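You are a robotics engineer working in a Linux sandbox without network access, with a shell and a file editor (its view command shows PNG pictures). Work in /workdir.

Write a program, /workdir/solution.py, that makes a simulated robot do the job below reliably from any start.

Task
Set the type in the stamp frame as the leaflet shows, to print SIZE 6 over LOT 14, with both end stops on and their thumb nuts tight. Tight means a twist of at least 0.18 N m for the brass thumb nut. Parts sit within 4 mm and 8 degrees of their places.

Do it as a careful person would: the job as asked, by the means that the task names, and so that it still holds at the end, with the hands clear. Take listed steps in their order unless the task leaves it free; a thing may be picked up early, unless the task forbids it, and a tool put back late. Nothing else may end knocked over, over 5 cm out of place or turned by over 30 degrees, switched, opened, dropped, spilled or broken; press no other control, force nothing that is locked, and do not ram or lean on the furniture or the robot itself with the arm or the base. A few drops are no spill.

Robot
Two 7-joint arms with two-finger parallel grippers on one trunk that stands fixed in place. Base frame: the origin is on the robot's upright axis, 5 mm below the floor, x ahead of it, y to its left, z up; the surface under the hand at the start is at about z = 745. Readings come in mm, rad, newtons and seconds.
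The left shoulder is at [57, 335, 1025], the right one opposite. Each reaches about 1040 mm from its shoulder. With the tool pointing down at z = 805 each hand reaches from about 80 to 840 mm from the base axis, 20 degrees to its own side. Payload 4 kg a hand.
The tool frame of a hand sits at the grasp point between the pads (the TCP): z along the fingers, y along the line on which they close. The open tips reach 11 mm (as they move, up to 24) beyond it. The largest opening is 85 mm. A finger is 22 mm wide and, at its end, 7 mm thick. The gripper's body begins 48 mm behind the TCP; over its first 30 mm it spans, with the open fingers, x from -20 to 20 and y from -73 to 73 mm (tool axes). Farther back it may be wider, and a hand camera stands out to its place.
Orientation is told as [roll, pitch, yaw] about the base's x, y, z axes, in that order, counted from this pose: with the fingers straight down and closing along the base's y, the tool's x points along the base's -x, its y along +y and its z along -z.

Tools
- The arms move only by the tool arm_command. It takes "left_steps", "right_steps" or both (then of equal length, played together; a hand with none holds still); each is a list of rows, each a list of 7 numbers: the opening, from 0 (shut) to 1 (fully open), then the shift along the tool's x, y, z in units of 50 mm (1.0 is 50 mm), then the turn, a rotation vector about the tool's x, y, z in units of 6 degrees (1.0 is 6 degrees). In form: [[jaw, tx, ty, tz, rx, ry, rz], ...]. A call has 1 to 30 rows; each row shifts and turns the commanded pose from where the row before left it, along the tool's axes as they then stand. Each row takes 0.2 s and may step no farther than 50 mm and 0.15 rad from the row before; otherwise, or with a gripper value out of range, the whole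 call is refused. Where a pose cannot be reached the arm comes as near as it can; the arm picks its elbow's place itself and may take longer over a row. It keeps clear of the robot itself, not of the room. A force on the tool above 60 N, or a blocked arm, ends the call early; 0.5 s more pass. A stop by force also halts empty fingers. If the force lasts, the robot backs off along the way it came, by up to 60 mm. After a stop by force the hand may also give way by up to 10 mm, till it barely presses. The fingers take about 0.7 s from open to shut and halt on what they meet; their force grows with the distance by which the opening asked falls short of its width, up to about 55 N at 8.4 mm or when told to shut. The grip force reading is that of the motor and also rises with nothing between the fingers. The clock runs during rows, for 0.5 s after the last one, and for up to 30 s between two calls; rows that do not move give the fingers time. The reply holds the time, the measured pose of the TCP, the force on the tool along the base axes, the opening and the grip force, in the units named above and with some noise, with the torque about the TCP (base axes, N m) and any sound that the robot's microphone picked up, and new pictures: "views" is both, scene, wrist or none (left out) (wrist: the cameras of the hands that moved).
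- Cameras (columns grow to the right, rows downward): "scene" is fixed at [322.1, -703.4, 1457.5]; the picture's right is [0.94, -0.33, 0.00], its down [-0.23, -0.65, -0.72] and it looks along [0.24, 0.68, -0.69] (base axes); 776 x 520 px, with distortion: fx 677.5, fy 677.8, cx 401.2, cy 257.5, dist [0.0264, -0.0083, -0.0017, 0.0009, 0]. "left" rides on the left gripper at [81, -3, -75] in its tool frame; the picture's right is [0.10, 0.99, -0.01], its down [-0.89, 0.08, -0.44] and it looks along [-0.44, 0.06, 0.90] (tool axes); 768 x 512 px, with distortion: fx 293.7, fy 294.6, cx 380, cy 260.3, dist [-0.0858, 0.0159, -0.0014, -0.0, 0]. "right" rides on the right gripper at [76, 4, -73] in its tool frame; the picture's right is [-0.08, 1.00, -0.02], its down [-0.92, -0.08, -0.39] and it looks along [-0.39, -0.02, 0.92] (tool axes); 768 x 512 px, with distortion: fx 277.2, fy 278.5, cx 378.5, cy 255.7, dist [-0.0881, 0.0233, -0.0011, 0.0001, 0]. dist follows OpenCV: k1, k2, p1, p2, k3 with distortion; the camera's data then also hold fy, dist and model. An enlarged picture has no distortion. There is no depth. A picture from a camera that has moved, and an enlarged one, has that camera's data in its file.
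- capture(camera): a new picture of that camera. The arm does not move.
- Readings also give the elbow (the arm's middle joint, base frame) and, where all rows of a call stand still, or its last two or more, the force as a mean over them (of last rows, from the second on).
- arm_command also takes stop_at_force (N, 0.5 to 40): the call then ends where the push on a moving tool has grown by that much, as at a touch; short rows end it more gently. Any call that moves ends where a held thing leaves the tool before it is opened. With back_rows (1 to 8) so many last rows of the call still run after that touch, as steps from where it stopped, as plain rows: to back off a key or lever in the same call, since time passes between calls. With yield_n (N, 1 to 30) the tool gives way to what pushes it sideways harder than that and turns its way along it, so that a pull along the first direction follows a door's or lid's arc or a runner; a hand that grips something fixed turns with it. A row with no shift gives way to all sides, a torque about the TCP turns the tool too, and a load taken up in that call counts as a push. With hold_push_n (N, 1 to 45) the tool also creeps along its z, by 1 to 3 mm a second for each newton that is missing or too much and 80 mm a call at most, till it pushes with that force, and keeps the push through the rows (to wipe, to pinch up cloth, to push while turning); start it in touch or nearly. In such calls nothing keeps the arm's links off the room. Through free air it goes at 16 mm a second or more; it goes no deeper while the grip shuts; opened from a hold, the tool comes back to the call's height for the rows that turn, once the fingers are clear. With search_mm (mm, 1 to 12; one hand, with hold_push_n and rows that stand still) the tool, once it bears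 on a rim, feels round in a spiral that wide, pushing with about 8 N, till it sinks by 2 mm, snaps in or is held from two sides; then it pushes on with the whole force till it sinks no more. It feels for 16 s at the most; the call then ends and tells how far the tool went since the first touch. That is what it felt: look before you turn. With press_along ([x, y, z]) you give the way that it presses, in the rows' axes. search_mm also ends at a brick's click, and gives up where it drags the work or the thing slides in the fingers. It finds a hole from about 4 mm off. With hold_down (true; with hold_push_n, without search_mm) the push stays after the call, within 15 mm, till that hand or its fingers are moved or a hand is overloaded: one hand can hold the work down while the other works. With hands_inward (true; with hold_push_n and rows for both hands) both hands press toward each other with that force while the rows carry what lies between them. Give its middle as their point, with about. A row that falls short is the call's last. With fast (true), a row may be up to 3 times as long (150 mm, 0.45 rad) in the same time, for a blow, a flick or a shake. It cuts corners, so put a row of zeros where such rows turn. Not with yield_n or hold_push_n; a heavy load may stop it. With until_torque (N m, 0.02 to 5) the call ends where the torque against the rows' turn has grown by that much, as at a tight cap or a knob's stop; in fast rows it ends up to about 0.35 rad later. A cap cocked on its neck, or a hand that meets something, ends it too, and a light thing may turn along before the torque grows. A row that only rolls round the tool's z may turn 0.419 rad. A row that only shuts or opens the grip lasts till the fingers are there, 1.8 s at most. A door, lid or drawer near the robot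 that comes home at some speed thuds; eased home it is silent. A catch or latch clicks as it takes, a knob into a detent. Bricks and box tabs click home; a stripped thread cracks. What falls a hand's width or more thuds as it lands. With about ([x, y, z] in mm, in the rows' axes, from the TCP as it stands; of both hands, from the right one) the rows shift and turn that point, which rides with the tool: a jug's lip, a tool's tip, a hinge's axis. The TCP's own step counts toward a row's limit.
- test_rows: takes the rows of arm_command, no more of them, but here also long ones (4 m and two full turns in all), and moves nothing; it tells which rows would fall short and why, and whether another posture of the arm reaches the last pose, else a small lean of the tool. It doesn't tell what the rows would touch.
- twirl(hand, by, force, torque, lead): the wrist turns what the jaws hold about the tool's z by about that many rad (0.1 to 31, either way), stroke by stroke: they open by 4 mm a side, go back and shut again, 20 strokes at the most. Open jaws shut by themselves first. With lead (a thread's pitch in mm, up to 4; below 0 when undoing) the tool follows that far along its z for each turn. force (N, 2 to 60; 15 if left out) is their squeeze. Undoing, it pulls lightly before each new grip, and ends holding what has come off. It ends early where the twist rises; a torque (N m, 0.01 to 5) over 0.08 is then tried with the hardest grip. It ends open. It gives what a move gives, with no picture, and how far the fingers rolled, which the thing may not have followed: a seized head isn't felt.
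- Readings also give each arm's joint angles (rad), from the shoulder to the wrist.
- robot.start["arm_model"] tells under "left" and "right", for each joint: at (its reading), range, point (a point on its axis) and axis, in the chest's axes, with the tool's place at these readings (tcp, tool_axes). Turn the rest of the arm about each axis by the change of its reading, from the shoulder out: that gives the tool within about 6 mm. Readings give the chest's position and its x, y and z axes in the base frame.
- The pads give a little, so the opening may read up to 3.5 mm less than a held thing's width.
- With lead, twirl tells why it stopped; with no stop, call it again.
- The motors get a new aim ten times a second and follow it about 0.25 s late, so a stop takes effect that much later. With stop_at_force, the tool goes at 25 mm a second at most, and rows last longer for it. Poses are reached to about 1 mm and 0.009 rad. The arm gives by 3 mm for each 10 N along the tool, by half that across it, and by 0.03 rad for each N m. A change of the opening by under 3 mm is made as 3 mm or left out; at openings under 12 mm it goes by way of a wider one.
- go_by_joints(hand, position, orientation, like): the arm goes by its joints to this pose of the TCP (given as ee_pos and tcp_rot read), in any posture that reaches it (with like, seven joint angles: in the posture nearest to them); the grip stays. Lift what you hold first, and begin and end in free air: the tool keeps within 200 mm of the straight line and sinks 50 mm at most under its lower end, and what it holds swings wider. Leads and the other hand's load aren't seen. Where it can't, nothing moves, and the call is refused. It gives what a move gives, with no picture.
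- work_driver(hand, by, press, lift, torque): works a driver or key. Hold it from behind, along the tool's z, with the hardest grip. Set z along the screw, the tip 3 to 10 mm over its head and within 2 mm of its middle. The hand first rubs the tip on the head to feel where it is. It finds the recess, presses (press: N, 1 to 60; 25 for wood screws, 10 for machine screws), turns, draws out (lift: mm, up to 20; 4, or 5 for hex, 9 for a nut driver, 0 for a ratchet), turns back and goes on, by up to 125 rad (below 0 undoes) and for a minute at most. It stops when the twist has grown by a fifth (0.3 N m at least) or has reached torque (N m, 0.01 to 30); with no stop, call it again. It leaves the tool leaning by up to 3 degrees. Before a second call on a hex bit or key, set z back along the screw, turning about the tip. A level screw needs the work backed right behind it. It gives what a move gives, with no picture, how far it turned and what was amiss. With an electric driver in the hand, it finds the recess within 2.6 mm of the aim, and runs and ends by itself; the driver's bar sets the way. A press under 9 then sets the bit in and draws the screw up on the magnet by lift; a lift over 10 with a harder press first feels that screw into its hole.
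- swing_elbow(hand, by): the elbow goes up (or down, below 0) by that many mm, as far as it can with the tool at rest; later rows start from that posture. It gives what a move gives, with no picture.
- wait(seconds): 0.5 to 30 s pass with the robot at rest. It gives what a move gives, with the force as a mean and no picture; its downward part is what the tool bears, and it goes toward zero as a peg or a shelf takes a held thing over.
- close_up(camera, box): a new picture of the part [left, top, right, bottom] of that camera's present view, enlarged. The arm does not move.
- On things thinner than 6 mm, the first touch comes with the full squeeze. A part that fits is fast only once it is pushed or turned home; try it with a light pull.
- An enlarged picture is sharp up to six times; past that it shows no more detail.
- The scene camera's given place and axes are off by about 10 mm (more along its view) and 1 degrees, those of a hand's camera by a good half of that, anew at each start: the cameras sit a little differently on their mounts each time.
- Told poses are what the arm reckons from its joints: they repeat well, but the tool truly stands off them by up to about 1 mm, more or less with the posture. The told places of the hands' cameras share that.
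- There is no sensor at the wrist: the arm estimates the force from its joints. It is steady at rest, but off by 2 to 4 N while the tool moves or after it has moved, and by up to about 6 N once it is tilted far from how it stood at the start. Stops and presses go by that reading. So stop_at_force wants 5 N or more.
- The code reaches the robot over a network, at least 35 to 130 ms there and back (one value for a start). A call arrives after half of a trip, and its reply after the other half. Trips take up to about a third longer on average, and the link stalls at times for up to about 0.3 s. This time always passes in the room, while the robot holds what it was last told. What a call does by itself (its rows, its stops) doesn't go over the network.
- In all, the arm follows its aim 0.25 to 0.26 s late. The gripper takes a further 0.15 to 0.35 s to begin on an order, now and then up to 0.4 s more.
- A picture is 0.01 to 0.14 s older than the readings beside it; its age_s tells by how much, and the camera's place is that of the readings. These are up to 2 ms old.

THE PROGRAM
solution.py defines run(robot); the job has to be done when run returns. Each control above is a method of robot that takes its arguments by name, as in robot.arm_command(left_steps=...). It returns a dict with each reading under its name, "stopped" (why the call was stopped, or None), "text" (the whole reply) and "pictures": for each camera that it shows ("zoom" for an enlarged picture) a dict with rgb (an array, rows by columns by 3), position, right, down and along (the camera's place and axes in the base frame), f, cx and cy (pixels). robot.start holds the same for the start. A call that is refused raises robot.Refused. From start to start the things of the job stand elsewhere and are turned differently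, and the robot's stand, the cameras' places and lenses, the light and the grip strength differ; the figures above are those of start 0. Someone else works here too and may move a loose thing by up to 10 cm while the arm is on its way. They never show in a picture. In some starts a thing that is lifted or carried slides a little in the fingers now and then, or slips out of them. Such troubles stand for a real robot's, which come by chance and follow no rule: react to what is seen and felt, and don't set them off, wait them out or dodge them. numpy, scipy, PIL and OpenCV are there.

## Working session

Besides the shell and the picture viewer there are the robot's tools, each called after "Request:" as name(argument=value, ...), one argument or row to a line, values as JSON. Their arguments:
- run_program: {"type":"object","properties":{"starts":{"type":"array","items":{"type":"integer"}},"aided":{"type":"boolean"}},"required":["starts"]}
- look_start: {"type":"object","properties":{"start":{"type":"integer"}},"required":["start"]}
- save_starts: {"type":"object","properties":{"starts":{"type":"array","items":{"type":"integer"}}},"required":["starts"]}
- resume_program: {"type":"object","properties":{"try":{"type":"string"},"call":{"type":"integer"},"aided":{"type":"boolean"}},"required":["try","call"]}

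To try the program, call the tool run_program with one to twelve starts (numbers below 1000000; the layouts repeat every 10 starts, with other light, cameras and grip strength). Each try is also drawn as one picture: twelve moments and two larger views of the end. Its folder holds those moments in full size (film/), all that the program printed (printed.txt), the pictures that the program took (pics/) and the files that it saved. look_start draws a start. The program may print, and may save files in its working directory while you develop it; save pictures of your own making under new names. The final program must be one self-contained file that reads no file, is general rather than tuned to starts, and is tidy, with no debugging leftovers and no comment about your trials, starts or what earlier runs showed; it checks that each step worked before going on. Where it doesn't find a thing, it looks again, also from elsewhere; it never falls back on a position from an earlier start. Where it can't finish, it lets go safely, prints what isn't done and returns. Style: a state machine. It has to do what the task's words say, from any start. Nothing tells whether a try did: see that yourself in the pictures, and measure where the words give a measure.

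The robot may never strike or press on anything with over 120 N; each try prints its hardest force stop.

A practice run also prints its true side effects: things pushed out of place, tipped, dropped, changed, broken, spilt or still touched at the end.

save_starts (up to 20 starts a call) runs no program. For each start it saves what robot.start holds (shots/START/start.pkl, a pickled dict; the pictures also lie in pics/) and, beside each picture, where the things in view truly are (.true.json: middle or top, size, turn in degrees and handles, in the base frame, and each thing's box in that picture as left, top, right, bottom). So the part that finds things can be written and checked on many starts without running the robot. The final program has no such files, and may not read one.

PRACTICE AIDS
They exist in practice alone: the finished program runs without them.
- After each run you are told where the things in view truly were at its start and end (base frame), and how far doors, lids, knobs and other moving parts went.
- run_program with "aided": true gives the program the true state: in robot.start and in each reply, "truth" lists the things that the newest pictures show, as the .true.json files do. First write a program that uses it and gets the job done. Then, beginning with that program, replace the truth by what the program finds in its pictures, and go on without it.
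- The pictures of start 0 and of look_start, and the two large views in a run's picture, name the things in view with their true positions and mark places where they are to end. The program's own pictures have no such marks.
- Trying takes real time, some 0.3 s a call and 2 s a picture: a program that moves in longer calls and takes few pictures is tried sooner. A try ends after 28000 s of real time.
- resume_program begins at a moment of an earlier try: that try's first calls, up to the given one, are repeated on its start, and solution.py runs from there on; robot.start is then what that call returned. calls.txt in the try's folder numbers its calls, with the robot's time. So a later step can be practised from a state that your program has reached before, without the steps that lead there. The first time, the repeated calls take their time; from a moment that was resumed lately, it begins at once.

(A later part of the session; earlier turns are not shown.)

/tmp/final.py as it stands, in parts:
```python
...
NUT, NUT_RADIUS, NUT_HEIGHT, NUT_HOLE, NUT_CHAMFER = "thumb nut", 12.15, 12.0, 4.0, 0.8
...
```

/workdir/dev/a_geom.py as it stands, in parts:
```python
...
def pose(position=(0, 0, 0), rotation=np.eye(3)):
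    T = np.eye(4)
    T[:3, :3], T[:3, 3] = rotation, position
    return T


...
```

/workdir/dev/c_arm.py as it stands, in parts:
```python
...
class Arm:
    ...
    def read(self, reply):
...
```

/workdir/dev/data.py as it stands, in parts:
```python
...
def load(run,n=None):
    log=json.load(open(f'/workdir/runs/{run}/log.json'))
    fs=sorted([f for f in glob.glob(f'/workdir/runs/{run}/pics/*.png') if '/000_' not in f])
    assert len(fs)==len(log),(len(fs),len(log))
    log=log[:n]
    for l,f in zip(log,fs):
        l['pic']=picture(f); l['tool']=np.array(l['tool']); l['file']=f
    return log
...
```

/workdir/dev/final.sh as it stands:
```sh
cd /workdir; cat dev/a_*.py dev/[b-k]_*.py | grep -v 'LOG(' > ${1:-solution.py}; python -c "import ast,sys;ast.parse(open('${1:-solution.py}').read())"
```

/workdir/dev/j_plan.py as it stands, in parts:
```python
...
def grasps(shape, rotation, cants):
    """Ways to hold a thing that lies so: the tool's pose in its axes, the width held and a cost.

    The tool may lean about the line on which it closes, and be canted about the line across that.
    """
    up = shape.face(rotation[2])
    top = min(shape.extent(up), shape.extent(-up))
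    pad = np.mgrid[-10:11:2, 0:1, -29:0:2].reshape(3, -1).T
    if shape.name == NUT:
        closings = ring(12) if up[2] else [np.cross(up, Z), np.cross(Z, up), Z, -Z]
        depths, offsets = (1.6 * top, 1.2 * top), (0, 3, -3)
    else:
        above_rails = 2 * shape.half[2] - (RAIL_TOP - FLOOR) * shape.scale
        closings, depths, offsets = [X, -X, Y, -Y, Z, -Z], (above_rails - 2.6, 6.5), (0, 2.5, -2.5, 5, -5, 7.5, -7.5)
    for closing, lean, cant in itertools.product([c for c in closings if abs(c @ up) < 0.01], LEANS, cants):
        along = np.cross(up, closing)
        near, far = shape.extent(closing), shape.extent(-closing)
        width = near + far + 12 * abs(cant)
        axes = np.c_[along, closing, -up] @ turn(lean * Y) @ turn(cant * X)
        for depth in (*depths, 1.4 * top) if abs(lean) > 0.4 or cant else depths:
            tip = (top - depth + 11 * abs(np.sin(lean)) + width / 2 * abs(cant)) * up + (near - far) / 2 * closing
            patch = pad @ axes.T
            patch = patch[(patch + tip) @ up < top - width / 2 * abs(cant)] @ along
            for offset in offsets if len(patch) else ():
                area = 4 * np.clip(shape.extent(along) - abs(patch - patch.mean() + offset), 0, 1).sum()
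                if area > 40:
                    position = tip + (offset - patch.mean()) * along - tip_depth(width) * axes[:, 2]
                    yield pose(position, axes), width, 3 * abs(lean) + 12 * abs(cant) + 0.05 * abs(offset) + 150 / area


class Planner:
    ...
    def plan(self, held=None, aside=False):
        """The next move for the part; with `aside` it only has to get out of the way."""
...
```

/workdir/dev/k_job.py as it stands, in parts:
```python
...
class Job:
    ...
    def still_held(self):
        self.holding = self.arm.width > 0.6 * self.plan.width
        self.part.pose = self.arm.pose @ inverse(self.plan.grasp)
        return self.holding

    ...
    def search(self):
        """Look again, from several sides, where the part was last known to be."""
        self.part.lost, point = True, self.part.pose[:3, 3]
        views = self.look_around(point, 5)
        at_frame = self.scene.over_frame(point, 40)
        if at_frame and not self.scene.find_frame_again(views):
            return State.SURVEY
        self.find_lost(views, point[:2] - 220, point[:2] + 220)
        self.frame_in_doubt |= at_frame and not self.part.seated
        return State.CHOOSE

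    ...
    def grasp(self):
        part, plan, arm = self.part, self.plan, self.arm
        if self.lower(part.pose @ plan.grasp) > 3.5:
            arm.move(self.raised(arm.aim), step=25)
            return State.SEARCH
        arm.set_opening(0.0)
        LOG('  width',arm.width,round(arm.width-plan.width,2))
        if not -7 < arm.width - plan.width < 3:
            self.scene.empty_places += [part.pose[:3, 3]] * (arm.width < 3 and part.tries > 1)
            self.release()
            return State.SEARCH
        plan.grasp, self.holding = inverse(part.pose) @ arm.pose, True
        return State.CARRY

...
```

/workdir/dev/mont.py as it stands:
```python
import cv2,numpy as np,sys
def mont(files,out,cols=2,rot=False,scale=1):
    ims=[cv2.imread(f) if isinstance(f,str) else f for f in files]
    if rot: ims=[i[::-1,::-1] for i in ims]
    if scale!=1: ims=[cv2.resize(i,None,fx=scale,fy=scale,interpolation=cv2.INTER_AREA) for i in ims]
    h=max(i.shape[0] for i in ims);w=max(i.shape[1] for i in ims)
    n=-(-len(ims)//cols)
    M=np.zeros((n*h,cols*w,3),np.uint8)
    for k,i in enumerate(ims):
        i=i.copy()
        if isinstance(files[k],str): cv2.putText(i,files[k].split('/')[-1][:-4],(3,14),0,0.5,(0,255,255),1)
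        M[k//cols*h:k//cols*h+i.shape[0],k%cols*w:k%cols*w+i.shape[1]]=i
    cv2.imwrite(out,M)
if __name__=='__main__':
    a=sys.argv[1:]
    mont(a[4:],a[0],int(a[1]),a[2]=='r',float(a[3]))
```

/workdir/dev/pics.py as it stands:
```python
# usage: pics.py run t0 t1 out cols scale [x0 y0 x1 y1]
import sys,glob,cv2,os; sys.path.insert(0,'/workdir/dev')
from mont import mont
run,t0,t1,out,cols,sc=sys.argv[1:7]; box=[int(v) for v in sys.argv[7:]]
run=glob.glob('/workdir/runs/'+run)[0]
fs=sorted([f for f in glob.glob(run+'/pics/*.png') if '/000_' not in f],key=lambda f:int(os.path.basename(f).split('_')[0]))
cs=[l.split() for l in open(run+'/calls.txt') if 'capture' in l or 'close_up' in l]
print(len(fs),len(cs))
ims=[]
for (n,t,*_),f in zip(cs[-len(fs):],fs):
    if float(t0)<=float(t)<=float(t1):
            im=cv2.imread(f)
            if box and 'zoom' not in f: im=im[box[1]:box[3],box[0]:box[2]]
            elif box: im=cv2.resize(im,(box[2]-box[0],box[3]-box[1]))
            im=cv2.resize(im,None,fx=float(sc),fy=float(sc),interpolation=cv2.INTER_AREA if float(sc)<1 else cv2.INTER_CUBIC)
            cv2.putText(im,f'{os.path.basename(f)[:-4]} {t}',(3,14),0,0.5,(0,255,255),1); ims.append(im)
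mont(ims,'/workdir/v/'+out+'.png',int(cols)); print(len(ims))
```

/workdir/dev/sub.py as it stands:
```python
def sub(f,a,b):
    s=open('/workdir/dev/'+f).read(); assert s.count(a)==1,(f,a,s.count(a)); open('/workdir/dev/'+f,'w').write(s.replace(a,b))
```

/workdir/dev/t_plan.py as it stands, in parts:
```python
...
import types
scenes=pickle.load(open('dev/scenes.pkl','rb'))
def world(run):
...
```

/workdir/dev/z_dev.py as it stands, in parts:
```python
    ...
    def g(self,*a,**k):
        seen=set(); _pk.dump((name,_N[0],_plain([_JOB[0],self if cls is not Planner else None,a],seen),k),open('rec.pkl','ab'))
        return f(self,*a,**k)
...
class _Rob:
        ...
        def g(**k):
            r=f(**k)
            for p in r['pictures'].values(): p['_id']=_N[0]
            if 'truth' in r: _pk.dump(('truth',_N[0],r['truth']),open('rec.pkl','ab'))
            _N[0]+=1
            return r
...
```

Request:
run_program(
  starts=[80,81,83,87,88,84],
  aided=true,
)

```text
start 80: the program ran to its end; ended at 1177 s after 572 calls; force stops 0; side effects: none; picture: runs/030_start80/film.png
truly, at the start (base frame, mm): stamp frame middle [558.0, 12.0, 770.0], turned -88.0 degrees; letter s block middle [678.0, -339.0, 765.0], turned 113.0 degrees; letter i block middle [456.0, 116.0, 757.0], turned 155.0 degrees; letter z block middle [433.0, 49.0, 757.0], turned 27.0 degrees; letter e block middle [799.0, 149.0, 757.0], turned 173.0 degrees; wide spacer middle [836.0, 228.0, 755.0], turned 87.0 degrees; figure six block middle [411.0, -153.0, 757.0], turned 68.0 degrees; letter l block middle [737.0, 110.0, 765.0], turned -10.0 degrees; letter o block middle [689.0, -36.0, 757.0], turned 147.0 degrees; letter t block middle [699.0,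 39.0, 757.0], turned -177.0 degrees; narrow spacer middle [746.0, -15.0, 755.0], turned 106.0 degrees; figure one block middle [711.0, 269.0, 765.0], turned 42.0 degrees; figure four block middle [444.0, -46.0, 757.0], turned -81.0 degrees; end stop middle [775.0, 281.0, 762.0], turned 8.0 degrees; end stop middle [497.0, -342.0, 755.0], turned -90.0 degrees; brass thumb nut middle [751.0, 182.0, 758.0], turned -99.0 degrees
truly, at the end (base frame, mm): stamp frame middle [568.0, 30.0, 770.0], turned -6.0 degrees; letter s block middle [639.0, 55.0, 772.0], turned 174.0 degrees; letter i block middle [623.0, 56.0, 772.0], turned 174.0 degrees; letter z block middle [607.0, 58.0, 772.0], turned -6.0 degrees; letter e block middle [586.0, 60.0, 772.0], turned -6.0 degrees; wide spacer middle [565.0, 63.0, 770.0], turned -6.0 degrees; figure six block middle [541.0, 66.0, 772.0], turned -6.0 degrees; letter l block middle [634.0, -8.0, 772.0], turned -6.0 degrees; letter o block middle [612.0, -6.0, 772.0], turned 174.0 degrees; letter t block middle [587.0, -3.0, 772.0], turned -6.0 degrees; narrow spacer middle [569.0, -1.0, 770.0], turned -6.0 degrees; figure one block middle [555.0, 0.0, 772.0], turned -6.0 degrees; figure four block middle [534.0, 2.0, 772.0], turned -7.0 degrees; end stop middle [504.0, 6.0, 770.0], turned -6.0 degrees; end stop middle [510.0, 69.0, 770.0], turned -6.0 degrees; brass thumb nut middle [504.0, 6.0, 786.0], turned -114.0 degrees
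SIZE 6 over LOT 14 is set and both nuts are tight.

start 81: the program ran to its end; ended at 1127 s after 575 calls; force stops 0; side effects: none; picture: runs/030_start81/film.png
truly, at the start (base frame, mm): stamp frame middle [544.0, -19.0, 770.0], turned -90.0 degrees; letter s block middle [876.0, -205.0, 757.0], turned -65.0 degrees; letter i block middle [650.0, 3.0, 757.0], turned 33.0 degrees; letter z block middle [739.0, -162.0, 765.0], turned -13.0 degrees; letter e block middle [697.0, 232.0, 765.0], turned 92.0 degrees; wide spacer middle [618.0, 315.0, 763.0], turned 52.0 degrees; figure six block middle [715.0, 38.0, 757.0], turned 5.0 degrees; letter l block middle [657.0, 85.0, 757.0], turned -24.0 degrees; letter o block middle [494.0, 184.0, 757.0], turned -157.0 degrees; letter t block middle [582.0, 155.0, 762.0], turned -54.0 degrees; narrow spacer middle [652.0, -62.0, 755.0], turned 12.0 degrees; figure one block middle [694.0, 315.0, 765.0], turned -88.0 degrees; figure four block middle [769.0, -251.0, 765.0], turned -64.0 degrees; end stop middle [771.0, 161.0, 763.0], turned 127.0 degrees; end stop middle [537.0, -328.0, 755.0], turned -177.0 degrees; brass thumb nut middle [662.0, 309.0, 759.0], turned -36.0 degrees
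truly, at the end (base frame, mm): stamp frame middle [514.0, -1.0, 770.0], turned -15.0 degrees; letter s block middle [590.0, 13.0, 773.0], turned -15.0 degrees; letter i block middle [574.0, 16.0, 773.0], turned 165.0 degrees; letter z block middle [557.0, 21.0, 773.0], turned -15.0 degrees; letter e block middle [537.0, 26.0, 773.0], turned -15.0 degrees; wide spacer middle [515.0, 32.0, 771.0], turned -15.0 degrees; figure six block middle [492.0, 39.0, 773.0], turned -15.0 degrees; letter l block middle [575.0, -51.0, 773.0], turned -15.0 degrees; letter o block middle [553.0, -45.0, 773.0], turned 165.0 degrees; letter t block middle [528.0, -39.0, 773.0], turned -15.0 degrees; narrow spacer middle [510.0, -34.0, 771.0], turned -15.0 degrees; figure one block middle [495.0, -30.0, 773.0], turned -15.0 degrees; figure four block middle [476.0, -25.0, 773.0], turned -15.0 degrees; end stop middle [446.0, -17.0, 771.0], turned 165.0 degrees; end stop middle [462.0, 46.0, 771.0], turned 165.0 degrees; brass thumb nut middle [462.0, 46.0, 788.0], turned -91.0 degrees
SIZE 6 over LOT 14 is set and both nuts are tight.

start 83: the program ran to its end; ended at 1322 s after 659 calls; force stops 0; side effects: none; picture: runs/030_start83/film.png
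truly, at the start (base frame, mm): stamp frame middle [593.0, 96.0, 767.0], turned -82.0 degrees; letter s block middle [725.0, 105.0, 754.0], turned -81.0 degrees; letter i block middle [729.0, -9.0, 754.0], turned 22.0 degrees; letter z block middle [584.0, -277.0, 754.0], turned 96.0 degrees; letter e block middle [600.0, 348.0, 762.0], turned 39.0 degrees; wide spacer middle [733.0, 52.0, 753.0], turned -89.0 degrees; figure six block middle [633.0, 240.0, 762.0], turned 67.0 degrees; letter l block middle [828.0, 364.0, 754.0], turned -58.0 degrees; letter o block middle [405.0, 20.0, 754.0], turned -140.0 degrees; letter t block middle [682.0, 374.0, 762.0], turned 88.0 degrees; narrow spacer middle [774.0, -180.0, 753.0], turned 110.0 degrees; figure one block middle [724.0, 154.0, 754.0], turned -176.0 degrees; figure four block middle [824.0, -195.0, 754.0], turned -7.0 degrees; end stop middle [430.0, 231.0, 753.0], turned -122.0 degrees; end stop middle [392.0, -48.0, 753.0], turned 158.0 degrees; brass thumb nut middle [526.0, 322.0, 756.0], turned 47.0 degrees
truly, at the end (base frame, mm): stamp frame middle [602.0, 110.0, 767.0], turned 15.0 degrees; letter s block middle [657.0, 156.0, 769.0], turned 15.0 degrees; letter i block middle [642.0, 152.0, 769.0], turned 15.0 degrees; letter z block middle [627.0, 149.0, 769.0], turned 15.0 degrees; letter e block middle [607.0, 144.0, 769.0], turned 15.0 degrees; wide spacer middle [587.0, 138.0, 767.0], turned 15.0 degrees; figure six block middle [565.0, 132.0, 769.0], turned 15.0 degrees; letter l block middle [674.0, 98.0, 769.0], turned 15.0 degrees; letter o block middle [653.0, 92.0, 769.0], turned -165.0 degrees; letter t block middle [630.0, 86.0, 769.0], turned 15.0 degrees; narrow spacer middle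 [613.0, 82.0, 767.0], turned -165.0 degrees; figure one block middle [600.0, 78.0, 769.0], turned 15.0 degrees; figure four block middle [581.0, 73.0, 769.0], turned 15.0 degrees; end stop middle [553.0, 66.0, 767.0], turned -166.0 degrees; end stop middle [538.0, 126.0, 767.0], turned -166.0 degrees; brass thumb nut middle [552.0, 66.0, 783.0], turned -61.0 degrees
SIZE 6 over LOT 14 is set and both nuts are tight.

start 87: the program ran to its end; ended at 1143 s after 576 calls; force stops 0; side effects: none; picture: runs/030_start87/film.png
truly, at the start (base frame, mm): stamp frame middle [550.0, 64.0, 761.0], turned -86.0 degrees; letter s block middle [708.0, -12.0, 750.0], turned -61.0 degrees; letter i block middle [775.0, 142.0, 750.0], turned -10.0 degrees; letter z block middle [688.0, 313.0, 757.0], turned -136.0 degrees; letter e block middle [674.0, -74.0, 757.0], turned -113.0 degrees; wide spacer middle [721.0, 66.0, 748.0], turned 73.0 degrees; figure six block middle [453.0, -95.0, 750.0], turned 31.0 degrees; letter l block middle [411.0, 165.0, 750.0], turned -143.0 degrees; letter o block middle [783.0, -235.0, 750.0], turned -31.0 degrees; letter t block middle [523.0, 294.0, 750.0], turned -113.0 degrees; narrow spacer middle [764.0, -107.0, 748.0], turned 29.0 degrees; figure one block middle [737.0, 308.0, 757.0], turned -17.0 degrees; figure four block middle [507.0, -305.0, 750.0], turned -167.0 degrees; end stop middle [698.0, 203.0, 756.0], turned -1.0 degrees; end stop middle [449.0, 58.0, 748.0], turned -78.0 degrees; brass thumb nut middle [777.0, 255.0, 744.0], turned -83.0 degrees
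truly, at the end (base frame, mm): stamp frame middle [585.0, 61.0, 761.0], turned 87.0 degrees; letter s block middle [558.0, 125.0, 764.0], turned -93.0 degrees; letter i block middle [558.0, 110.0, 764.0], turned 87.0 degrees; letter z block middle [558.0, 95.0, 764.0], turned -93.0 degrees; letter e block middle [557.0, 76.0, 764.0], turned 87.0 degrees; wide spacer middle [555.0, 56.0, 762.0], turned 87.0 degrees; figure six block middle [554.0, 34.0, 764.0], turned 87.0 degrees; letter l block middle [617.0, 123.0, 764.0], turned 87.0 degrees; letter o block middle [616.0, 103.0, 764.0], turned 87.0 degrees; letter t block middle [615.0, 80.0, 764.0], turned 87.0 degrees; narrow spacer middle [614.0, 63.0, 762.0], turned 87.0 degrees; figure one block middle [613.0, 50.0, 764.0], turned 86.0 degrees; figure four block middle [613.0, 31.0, 764.0], turned 87.0 degrees; end stop middle [611.0, 2.0, 762.0], turned -93.0 degrees; end stop middle [552.0, 6.0, 762.0], turned -93.0 degrees; brass thumb nut middle [553.0, 6.0, 777.0], turned -9.0 degrees
SIZE 6 over LOT 14 is set and both nuts are tight.

start 88: the program ran to its end; ended at 1327 s after 672 calls; force stops 0; side effects: none; picture: runs/030_start88/film.png
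truly, at the start (base frame, mm): stamp frame middle [578.0, 139.0, 763.0], turned -73.0 degrees; letter s block middle [575.0, -138.0, 759.0], turned -162.0 degrees; letter i block middle [772.0, 63.0, 751.0], turned -168.0 degrees; letter z block middle [723.0, -247.0, 751.0], turned -19.0 degrees; letter e block middle [705.0, 199.0, 751.0], turned 17.0 degrees; wide spacer middle [526.0, 323.0, 753.0], turned 24.0 degrees; figure six block middle [444.0, -109.0, 751.0], turned 49.0 degrees; letter l block middle [648.0, 348.0, 759.0], turned -33.0 degrees; letter o block middle [525.0, -44.0, 751.0], turned -169.0 degrees; letter t block middle [717.0, 140.0, 751.0], turned -147.0 degrees; narrow spacer middle [836.0, -211.0, 749.0], turned 100.0 degrees; figure one block middle [783.0, 183.0, 751.0], turned -134.0 degrees; figure four block middle [723.0, -145.0, 759.0], turned 14.0 degrees; end stop middle [700.0, 381.0, 757.0], turned 35.0 degrees; end stop middle [856.0, -143.0, 749.0], turned -176.0 degrees; brass thumb nut middle [582.0, 440.0, 753.0], turned 123.0 degrees
truly, at the end (base frame, mm): stamp frame middle [542.0, 121.0, 763.0], turned -41.0 degrees; letter s block middle [611.0, 101.0, 766.0], turned -41.0 degrees; letter i block middle [600.0, 111.0, 766.0], turned 139.0 degrees; letter z block middle [588.0, 122.0, 766.0], turned -41.0 degrees; letter e block middle [573.0, 135.0, 766.0], turned -41.0 degrees; wide spacer middle [557.0, 149.0, 764.0], turned -41.0 degrees; figure six block middle [540.0, 164.0, 766.0], turned -41.0 degrees; letter l block middle [572.0, 54.0, 766.0], turned -41.0 degrees; letter o block middle [556.0, 68.0, 766.0], turned 139.0 degrees; letter t block middle [538.0, 84.0, 766.0], turned -41.0 degrees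; narrow spacer middle [525.0, 95.0, 764.0], turned 139.0 degrees; figure one block middle [514.0, 105.0, 766.0], turned -41.0 degrees; figure four block middle [499.0, 117.0, 766.0], turned -41.0 degrees; end stop middle [516.0, 184.0, 764.0], turned -41.0 degrees; end stop middle [478.0, 137.0, 764.0], turned -41.0 degrees; brass thumb nut middle [517.0, 184.0, 780.0], turned 124.0 degrees
SIZE 6 over LOT 14 is set and both nuts are tight.

start 84: the program ran to its end; ended at 1231 s after 590 calls; force stops 0; side effects: none; picture: runs/030_start84/film.png
truly, at the start (base frame, mm): stamp frame middle [507.0, 45.0, 759.0], turned -93.0 degrees; letter s block middle [798.0, -64.0, 746.0], turned 170.0 degrees; letter i block middle [639.0, -62.0, 746.0], turned -102.0 degrees; letter z block middle [702.0, -331.0, 746.0], turned -63.0 degrees; letter e block middle [577.0, 292.0, 746.0], turned -38.0 degrees; wide spacer middle [658.0, 21.0, 744.0], turned -5.0 degrees; figure six block middle [792.0, 3.0, 746.0], turned 12.0 degrees; letter l block middle [808.0, 217.0, 754.0], turned 178.0 degrees; letter o block middle [527.0, -316.0, 746.0], turned -23.0 degrees; letter t block middle [621.0, 185.0, 754.0], turned 93.0 degrees; narrow spacer middle [723.0, -40.0, 744.0], turned -47.0 degrees; figure one block middle [523.0, -137.0, 746.0], turned -157.0 degrees; figure four block middle [762.0, -182.0, 754.0], turned -89.0 degrees; end stop middle [670.0, 311.0, 752.0], turned 101.0 degrees; end stop middle [737.0, 61.0, 744.0], turned 67.0 degrees; brass thumb nut middle [709.0, 346.0, 741.0], turned -3.0 degrees
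truly, at the end (base frame, mm): stamp frame middle [509.0, 74.0, 759.0], turned 21.0 degrees; letter s block middle [563.0, 130.0, 762.0], turned -159.0 degrees; letter i block middle [547.0, 124.0, 762.0], turned -159.0 degrees; letter z block middle [531.0, 118.0, 762.0], turned 21.0 degrees; letter e block middle [511.0, 110.0, 762.0], turned 21.0 degrees; wide spacer middle [490.0, 102.0, 760.0], turned 21.0 degrees; figure six block middle [466.0, 93.0, 762.0], turned 21.0 degrees; letter l block middle [588.0, 68.0, 762.0], turned 21.0 degrees; letter o block middle [566.0, 60.0, 762.0], turned -159.0 degrees; letter t block middle [542.0, 50.0, 762.0], turned 21.0 degrees; narrow spacer middle [524.0, 44.0, 760.0], turned 21.0 degrees; figure one block middle [510.0, 38.0, 762.0], turned 21.0 degrees; figure four block middle [490.0, 31.0, 762.0], turned 21.0 degrees; end stop middle [437.0, 82.0, 760.0], turned 21.0 degrees; end stop middle [460.0, 19.0, 760.0], turned -159.0 degrees; brass thumb nut middle [460.0, 20.0, 777.0], turned -135.0 degrees
SIZE 6 over LOT 14 is set and both nuts are tight.
```

```bash
cd /workdir && for s in 80 81 83 84 87 88; do echo == $s; grep -E "  press|TURN" runs/030_start$s/log.txt | cut -c1-100; grep -E "hold_down" runs/030_start$s/log.txt | sed -E 's/.*press_along.: //' | cut -c1-60 | sed -E 's/([0-9]\.[0-9]{2})[0-9]+/\1/g'; sed -n '/STEADY/,$p' runs/030_start$s/log.txt | grep "  frame" | awk '{printf "%s ",$NF} END{print ""}'; sh dev/short.sh 030_start$s | grep -E "SEARCH|nut|short|SURVEY" | grep -v "  mv" | cut -c1-190; done
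```

```text
== 80
 122 #14 TURN 0 [562.11635409  32.46198363 743.92336812] 16.873489423815673
 717 #156   press [ 0.1  0.3 -0.7]
1181 #170   press [-0.8 -0.3 -2.2]
[1.18e-16, 0.64, 0.76
[-3.94e-17, -0.64, 0.76
0.001 0.001 0.005 0.002 0.005 0.001 0.003 0.004 0.002 0.002 0.0 0.002 0.002 0.001 0.001 
153 #14 SURVEY None pool [S,1.01,[677,-338,762],1.0,O,0.99,[688,-35,754],1.0,T,0.
673 #147 thumb nut R T 1.0 24.89  way[0.97 0.76] 1.0 w0.41 z7.3 z5.0 z7.4 tw(13.439) z5.4 tw(13.439) z3.1 tw(13.439) z0.6 tw(TQ 2.897) z0.5
1138 #161 thumb nut L T 1.6 24.89  way[0.9 0.7] 1.0 w0.41 z7.9 z7.0 z7.0 tw(17.977) z4.1 tw(15.533) z1.5 tw(TQ 9.582) z-0.0
1612 #174 INSPECT thumb nut z-0.5 z-0.6
1625 #178 RETIRE thumb nut
== 81
 113 #14 TURN 1 [508.45268486   1.08131348 744.14632548] 27.67154624374005
 709 #160   press [ 0.   0.4 -1.6]
1171 #173   press [-0.2 -0.1 -1.6]
[1.18e-16, 0.64, 0.76
[1.18e-16, 0.64, 0.76
0.0 0.001 0.001 0.001 0.0 0.001 0.001 0.002 0.001 0.001 0.001 0.001 0.0 0.0 
141 #14 SURVEY None pool [L,0.97,[657,85,756],1.0,6,0.96,[715,39,756],1.0,narr,0.
635 #140 end stop L T 2.0 33.69  short35.2
670 #151 thumb nut L T 1.0 25.58  way[0.96 0.71] 1.0 w-1.28 z6.2 z5.9 z7.1 tw(16.581) z3.6 tw(16.406) z0.8 tw(TQ 4.765) z0.3
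1126 #164 thumb nut R T 1.9 25.58  way[0.87 0.66] 1.0 w-1.28 z6.3 z6.7 z5.6 tw(13.439) z4.3 tw(13.439) z2.0 tw(TQ 10.961) z0.2
1573 #177 INSPECT thumb nut z-0.4 z-0.5
1584 #181 RETIRE thumb nut
== 83
 104 #14 TURN 3 [602.29986022 109.65046556 742.49998341] 5.162216733229885
 907 #192   press [ 0.2 -0.4 -0.7]
1274 #205   press [-0.3 -0.3  0.2]
[-5.15e-17, -0.84, 0.54
[-0.32, -0.55, 0.76
0.001 0.0 0.003 0.004 0.004 0.001 0.0 0.003 0.001 0.0 0.001 0.003 0.003 
133 #14 SURVEY None pool [I,1.02,[728,-10,754],1.0,O,1.0,[405,20,754],1.0,6,0.99,
493 #92 SEARCH L CONF L 0.62 0.67 [-3.3 -0.3 0.] 0.054 pool [1,0.99,[724,153,753],1.0,L,0.84,[671,97,768],1.0,L,0.52
521 #98 SEARCH L CONF L 0.56 0.62 [-2.8 -0.3 0.] 0.026 pool [1,1.01,[724,153,753],1.0,1,0.0,[724,153,753],1.0,1,0.0,
616 #123 SEARCH narrow spacer pool [narr,0.91,[590,-4,749],0.0,thum,0.91,[490,66,749],1.0,n
864 #183 thumb nut L T 1.2 23.89  way[0.97 0.72] 1.0 w0.61 z5.3 z4.8 z4.8 tw(13.614) z2.8 tw(13.614) z0.8 tw(TQ 5.864) z-0.2
1230 #196 thumb nut L T 0.9 23.89  way[0.95 0.7] 1.0 w-0.69 z4.8 z4.9 z4.9 tw(17.977) z2.0 tw(TQ 15.062) z-0.3
1578 #208 INSPECT thumb nut z-0.5 z-0.3
1591 #212 RETIRE thumb nut
== 84
 117 #14 TURN 4 [492.41538773  69.80948459 732.62816853] 11.372127073427082
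 792 #165   press [ 0.2  0.1 -1.7]
1197 #178   press [0.1 0.5 1. ]
[-3.94e-17, -0.64, 0.76
[0.32, 0.55, 0.76]
0.001 0.0 0.002 0.001 0.0 0.003 0.001 0.002 0.004 0.001 0.001 0.001 0.003 0.004 
150 #14 SURVEY None pool [O,0.99,[529,-316,745],1.0,T,0.99,[620,185,754],1.0,I,0.
506 #93 SEARCH narrow spacer pool [narr,0.92,[775,-4,745],1.0,end,0.91,[737,60,745],1.0,en
546 #103 narrow spacer L T 2.3 34.24  short3.0
663 #131 SEARCH end stop pool [end,0.91,[598,239,744],1.0,end,0.9,[598,239,744],1.0,en
754 #156 thumb nut R T 1.2 26.0  REFIT thumb nut 0.74 0.9 [584.7 -363.5 739.2] [-2.2 0.9 0.] 0.0 way[0.96 0.74] 1.0 w0.4 z5.8 z5.8 z5.9 tw(15.708) z3.5 tw(15.708) z0.9 tw(TQ 7.208) z-0.0
1154 #169 thumb nut L T 1.2 26.0  way[0.85 0.8] 1.0 w0.8 z5.7 z6.3 z5.8 tw(17.977) z2.8 tw(12.392) z0.7 tw(TQ 8.378) z-0.6
1576 #182 INSPECT thumb nut z-0.1 z-0.3
1587 #186 RETIRE thumb nut
== 87
 141 #14 TURN 7 [585.41527976  63.39687114 738.21040506] 28.136595099355375
 813 #164   press [0.7 0.2 2.6]
1136 #176   press [-0.3  0.4  1.5]
[0.64, -7.88e-17, 0.76
[0.64, -7.88e-17, 0.76
0.004 0.001 0.003 0.002 0.005 0.001 0.003 0.001 0.0 0.002 0.001 0.009 0.004 
175 #14 SURVEY None pool [wide,0.9,[721,65,749],1.0,6,0.94,[453,-96,749],1.0,E,0.
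602 #107 SEARCH 4 pool [4,0.95,[576,-351,749],1.0,4,0.08,[559,-358,747],1.0,4,0
718 #139 thumb nut L T 2.7 22.88  REFIT thumb nut 0.56 0.89 [776.4 253.6 744.1] [-0.3 0.2 0.] 0.0 way[0.95 0.73] 1.0 w-22.88
730 #142 SEARCH thumb nut pool [thum,0.89,[787,263,744],1.0,thum,0.43,[740,454,751],1.0
745 #147 thumb nut L T 2.8 22.88  way[0.95 0.72] 1.0 w-22.88
755 #150 SEARCH thumb nut pool [thum,0.86,[763,235,744],1.0,thum,0.44,[734,418,751],0.9
770 #155 thumb nut L T 3.7 22.88  way[0.94 0.75] 1.0 REFIT thumb nut 0.62 0.64 [762.1 235.2 744.3] [-0.1 0.4 0.] 0.149 w0.72 z5.0 z5.0 z5.0 tw(17.977) z2.3 tw(TQ 16.528) z0.0
1093 #167 thumb nut R T 2.7 22.88  way[0.85 0.63] 1.0 w0.72 z4.0 z4.0 z4.1 tw(16.755) z1.7 tw(16.755) z-0.3 tw(TQ 0.733) z-0.3
1476 #180 INSPECT thumb nut CONF I 0.55 0.93 [0.7 -0.6 0.] 0.02 CONF Z 0.56 0.93 [0.1 -0.6 0.] 0.052 CONF E 0.58 0.89 [-0.6 0. 0.] 0.015 CONF O 0.58 0.95 [0.5 0.1 0.] 0.023 CONF 4 0.58 0.94 
1488 #184 RETIRE thumb nut
== 88
 112 #14 TURN 8 [537.22974457 104.33644556 738.54491583] 28.922134469282785
 912 #189   press [ 0.5 -0.1  1.9]
1315 #202   press [ 1.   0.  -1.5]
[0.32, -0.55, 0.76
[1.18e-16, 0.64, 0.76
0.001 0.0 0.002 0.001 0.001 0.002 0.002 0.002 0.0 0.001 0.002 0.001 0.001 0.001 
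143 #14 SURVEY None pool [L,0.98,[646,348,759],1.0,E,0.97,[704,200,750],1.0,1,0.9
631 #129 SEARCH 4 pool [4,0.88,[585,-51,753],-1.0,4,0.88,[585,-51,753],-1.0,4,0
711 #142 SEARCH 4 pool [4,0.95,[434,270,756],0.0,4,0.41,[434,270,756],0.0,4,0.3
867 #180 thumb nut L T 1.2 24.27  way[0.91 0.67] 1.0 w-1.57 z5.7 z5.9 z7.0 tw(15.708) z3.3 tw(15.708) z0.9 tw(TQ 7.645) z-0.2
1266 #193 thumb nut R T 1.0 24.27  REFIT thumb nut 0.76 0.91 [664.1 -203.6 751.2] [1.1 -2.5 0.] 0.0 way[0.94 0.7] 1.0 z5.8 z5.5 z5.5 tw(13.439) z3.3 tw(13.439) z1.3 tw(TQ 12.06) z-0.5
1708 #206 INSPECT thumb nut CONF I 0.57 0.92 [-0.8 -0.5 -0.] 0.027 CONF end stop 0.71 0.83 [1.8 0.6 -0.] 0.033 z-0.5 z-0.7
1719 #210 RETIRE thumb nut
```

```bash
cd /workdir && grep -E " plan thumb" runs/030_start87/log.txt | cut -c1-200; grep -E "^ *[0-9]+ #(141|142) " runs/030_start87/log.txt | grep -v zoom | head -9 | cut -c1-190; echo; for f in runs/02[3-9]*/log.txt runs/03*/log.txt; do awk -v f=$f '/ plan /{p=$0} /  width/{ if (p ~ /thumb/) print f, $4, $5, p}' $f; done | sed -E 's/runs\/|\/log.txt| +[0-9]+ #[0-9]+  plan thumb nut//g' > /tmp/nutg.txt; python3 - <<'E'
import re,numpy as np,collections
C=collections.defaultdict(list)
for l in open('/tmp/nutg.txt'):
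    w=l.split(); g=np.array(eval(l[l.index('[['):])); lean=round(np.degrees(np.arccos(min(1,abs(g[0,2])))));W=float(w[6])
    td=np.sqrt(57.5**2-(W/2-5.5)**2)-33; tip=g[1]+td*g[0]; h=g[0,:2]/max(np.linalg.norm(g[0,:2]),1e-9)
    C[(lean,round(tip[:2]@h),round(tip[2]))].append('X' if float(w[2])<-7 else '.')
for k in sorted(C): print(k,''.join(C[k]))
E
echo; for f in runs/02[3-9]*/log.txt runs/03*/log.txt; do awk -v f=$f '/ plan /{p=$0} /  width/{ if ($5<-7 || $5>3) print f, $4, $5, p}' $f; done | cut -c1-170
```

```text
 718 #139  plan thumb nut left True 2.7 22.88 [[0.15, -0.09, -0.98], [-2.31, 1.33, 24.6]]
 745 #147  plan thumb nut left True 2.8 22.88 [[0.09, -0.15, -0.98], [-1.33, 2.31, 24.6]]
 770 #155  plan thumb nut left True 3.7 22.88 [[0.34, -0.0, -0.94], [-6.72, 0.0, 25.37]]
1093 #167  plan thumb nut right True 2.7 22.88 [[0.0, 0.0, -1.0], [0.0, 0.0, 23.06]]
 722 #141   way [0.95 0.73] 1.0
 723 #141   mv l 4 [774.1 255.  792.7] err [ 0.6 -0.3 -0.5] 0.003 F [-0.1  0.1 -0.5] w 32.0 q [-0.297, 1.061, 0.588]  {'t': 611.7}
 724 #142   refit thumb nut 0.68 0.88 [776.3 253.9 744.1] [-0.2  0.3  0. ] 0.0
 724 #142 GRASP thumb nut
 725 #142   mv l 6 [773.4 255.4 769.1] err [0.8 0.1 1.6] 0.005 F [-1.8 -0.2  3.9] w 32.0 q [-0.3, 1.019, 0.597] {'stop_at_force': 8.0} {'t': 613.6}
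 727 #142   mv l 2 [773.4 255.4 769.1] err [2.3 0.1 4.7] 0.007 F [-0.9  1.1  5.9] w 0.0 q [-0.3, 1.018, 0.597]  {'t': 615.5}
 727 #142   width 0.0 -22.88
 729 #142   mv l 2 [775.7 255.5 773.8] err [-0.2  0.1 -0.1] 0.002 F [-1.1  1.3  0.2] w 32.0 q [-0.298, 1.018, 0.597]  {'t': 617.5}
 730 #142   mv l 4 [775.7 255.5 842.9] err [-1.1  0.8 -4.5] 0.004 F [-0.5 -0.6  0.5] w 32.0 q [-0.279, 1.143, 0.574]  {'t': 618.9}

(0, 0, -4) ....................
(0, 0, -1) ........................
(11, 1, 1) ...
(11, 2, -2) .........
(11, 2, 1) .X......XX
(11, 5, 1) .
(20, 2, 3) .
(28, 6, -2) .
(62, 2, -2) .

runs/026_start43/log.txt 0.0 -31.34  227 #27  plan I left False 7.0 31.34 [[0.34, 0.0, 0.94], [3.0, 0.0, -26.72]]
runs/026_start47/log.txt 0.0 -22.87  456 #126  plan thumb nut left True 2.5 22.87 [[0.15, -0.09, -0.98], [-2.31, 1.33, 24.61]]
runs/030_start87/log.txt 0.0 -22.88  718 #139  plan thumb nut left True 2.7 22.88 [[0.15, -0.09, -0.98], [-2.31, 1.33, 24.6]]
runs/030_start87/log.txt 0.0 -22.88  745 #147  plan thumb nut left True 2.8 22.88 [[0.09, -0.15, -0.98], [-1.33, 2.31, 24.6]]
```

```bash
cd /workdir && python3 dev/pics.py 030_start87 609 662 n87 5 0.6 170 130 590 450
```

```text
184 184
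16
```

View /workdir/v/n87.png

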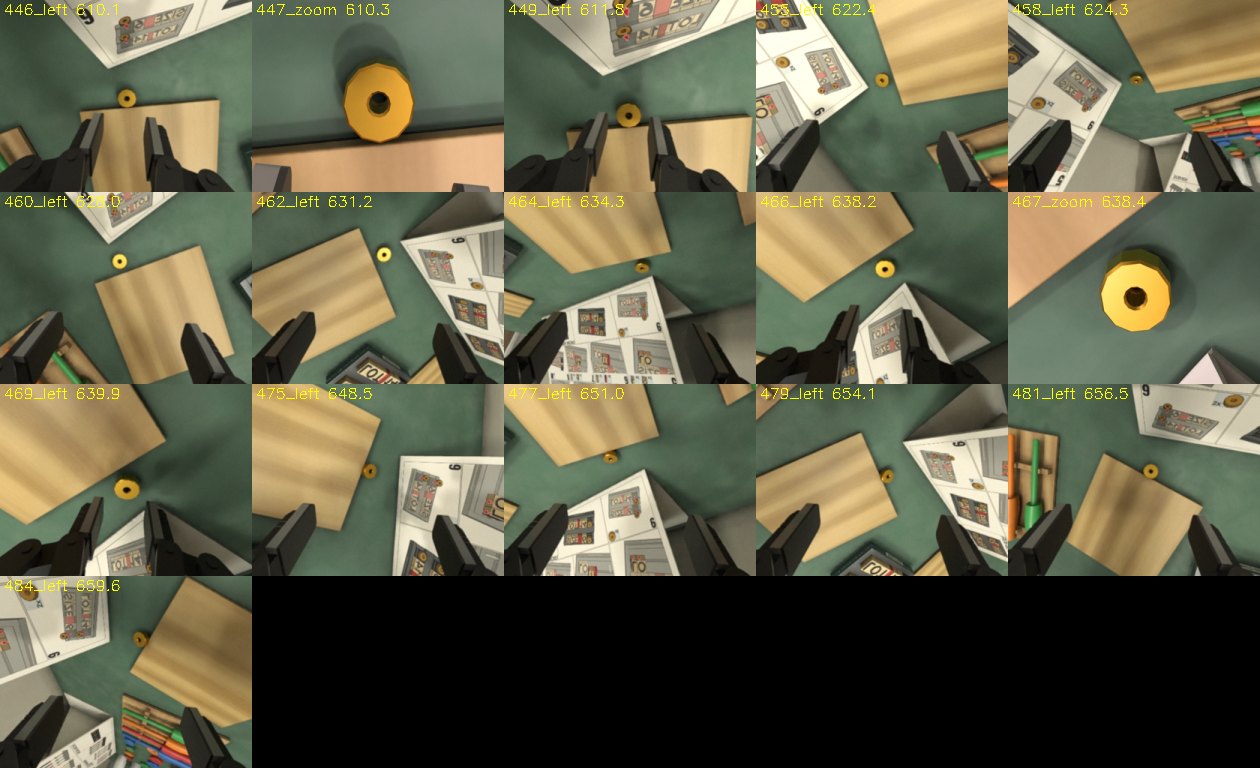

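```bash
cd /workdir && python3 - <<'E'
exec(open('/workdir/dev/sub.py').read())
sub('j_plan.py','''            for offset in offsets if len(patch) else ():
''','''            cost = 3 * abs(lean) + 12 * abs(cant)
            if shape.name == NUT:
                cost += 1.5 * max(tip @ up + 0.5, 0)  # pinched above its middle, it may squirt out
            for offset in offsets if len(patch) else ():
''')
sub('j_plan.py',"width, 3 * abs(lean) + 12 * abs(cant) + 0.05","width, cost + 0.05")
sub('k_job.py','''        self.holding = self.arm.width > 0.6 * self.plan.width
''','''        if self.holding and self.arm.width < 0.6 * self.plan.width:
            print(f"The {self.part.shape.name} slipped out of the fingers.")
            self.holding = False
''')
sub('k_job.py','''            self.scene.empty_places +=''','''            print(f"The fingers missed the {part.shape.name}.")
            self.scene.empty_places +=''')
sub('k_job.py','''        self.part.lost, point = True, self.part.pose[:3, 3]
''','''        print(f"Looking again for the {self.part.shape.name}.")
        self.part.lost, point = True, self.part.pose[:3, 3]
''')
import json,glob,collections
for s in range(10):
    seen={}
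    for f in glob.glob('shots/%d/**/*.true.json'%s,recursive=True):
        d=json.load(open(f)); d=d if isinstance(d,list) else d.get('things',d)
        for t in d:
            if not any(k in t['name'] for k in('block','spacer','stop','nut','frame')): seen[t['name']]=t
    print(s,[(n,t.get('centre',t.get('top')),t.get('size')) for n,t in seen.items()])
import pickle,numpy as np
for r,(fr,poses,cl,vis,lf) in list(pickle.load(open('dev/scenes.pkl','rb')).items())[:10]:
    tb=fr[0][2,3]; hi=lf[lf[:,2]>tb+150]; c=cl[cl[:,2]>tb+55]
    from scipy.spatial import KDTree
    c=c[KDTree(lf[:,:2]).query(c[:,:2])[0]>40]; c=c[(c[:,0]<900)]
    print(r,lf.min(0)[:2].round(),lf.max(0)[:2].round(),'high from x',hi[:,0].min().round(),'| tall clutter',len(c),np.unique((c[:,:2]/100).round().astype(int),axis=0).tolist())
E
grep -n "still_held\|holding" dev/k_job.py
```

```text
0 []
1 []
2 []
3 []
4 []
5 []
6 []
7 []
8 []
9 []
004_start0 [ 797. -248.] [1086.  200.] high from x 885.0 | tall clutter 0 []
005_start1 [ 798. -147.] [1066.  287.] high from x 886.0 | tall clutter 0 []
005_start2 [ 784. -185.] [1057.  252.] high from x 872.0 | tall clutter 0 []
005_start3 [ 769. -135.] [1029.  294.] high from x 857.0 | tall clutter 0 []
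005_start4 [ 832. -198.] [1098.  235.] high from x 921.0 | tall clutter 0 []
005_start5 [ 797. -236.] [1077.  204.] high from x 886.0 | tall clutter 0 []
005_start6 [813. -97.] [1110.  349.] high from x 900.0 | tall clutter 0 []
005_start7 [ 793. -173.] [1069.  264.] high from x 880.0 | tall clutter 0 []
005_start8 [811. -85.] [1082.  349.] high from x 899.0 | tall clutter 0 []
005_start9 [ 795. -155.] [1079.  284.] high from x 883.0 | tall clutter 0 []
53:        self.holding = False
99:        if gap(start, arm.aim)[0] > 15 and not arm.move(start, step=25) and self.holding:
109:        if not arrived and (arm.width > 0.6 * width or not self.holding):
121:        self.holding = False
126:        if self.holding and self.still_held():
130:        if self.holding and self.still_held():
158:    def still_held(self):
159:        if self.holding and self.arm.width < 0.6 * self.plan.width:
161:            self.holding = False
163:        return self.holding
361:        plan.grasp, self.holding = inverse(part.pose) @ arm.pose, True
368:        if not self.still_held():
390:        if self.lower(plan.goal @ plan.grasp) > BOARD + 5 and self.still_held():
393:        if self.still_held():
412:            if not self.still_held():
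422:        if not self.still_held():
433:        self.still_held()
```

```bash
cd /workdir && sh dev/final.sh && awk 'length>120' solution.py; grep -n -E "LOG|open\(|pickle|truth|debug|experiment" solution.py; md5sum solution.py; cp solution.py dev/final_v2.txt; (OMP_NUM_THREADS=1 timeout 500 python3 dev/t_rand.py 0 10 > /tmp/a.txt 2>&1 & OMP_NUM_THREADS=1 timeout 500 python3 dev/t_plan.py > /tmp/b.txt 2>&1; wait); grep -c None /tmp/a.txt; grep -c NONE /tmp/a.txt /tmp/b.txt; wc -l /tmp/a.txt; sed -E 's/ S:.* end:[^ ]*//' /tmp/b.txt | cut -c1-150
```

```text
9ceebdbf438f7cf93f10107034af642b  solution.py
0
/tmp/a.txt:0
/tmp/b.txt:0
10 /tmp/a.txt
start0 thu:l10/1.7 thu:r0/0.9 11
start1 thu:r5/1.6 thu:l0/1.0 10
start2 thu:l0/1.3 thu:r0/1.3 11
start3 thu:l0/1.2 thu:l0/1.0 11
start4 thu:l21/1.7 thu:r0/1.0 9
start5 thu:r10/2.1 thu:l0/1.5 12
start6 thu:l0/0.9 thu:r10/1.6 14
start7 thu:r0/2.1 thu:l10/4.4 10
start8 thu:l0/1.0 thu:r10/1.7 13
start9 thu:r0/0.9 thu:l0/1.4 10
start16 thu:r0/1.0 thu:l0/1.5 12
```

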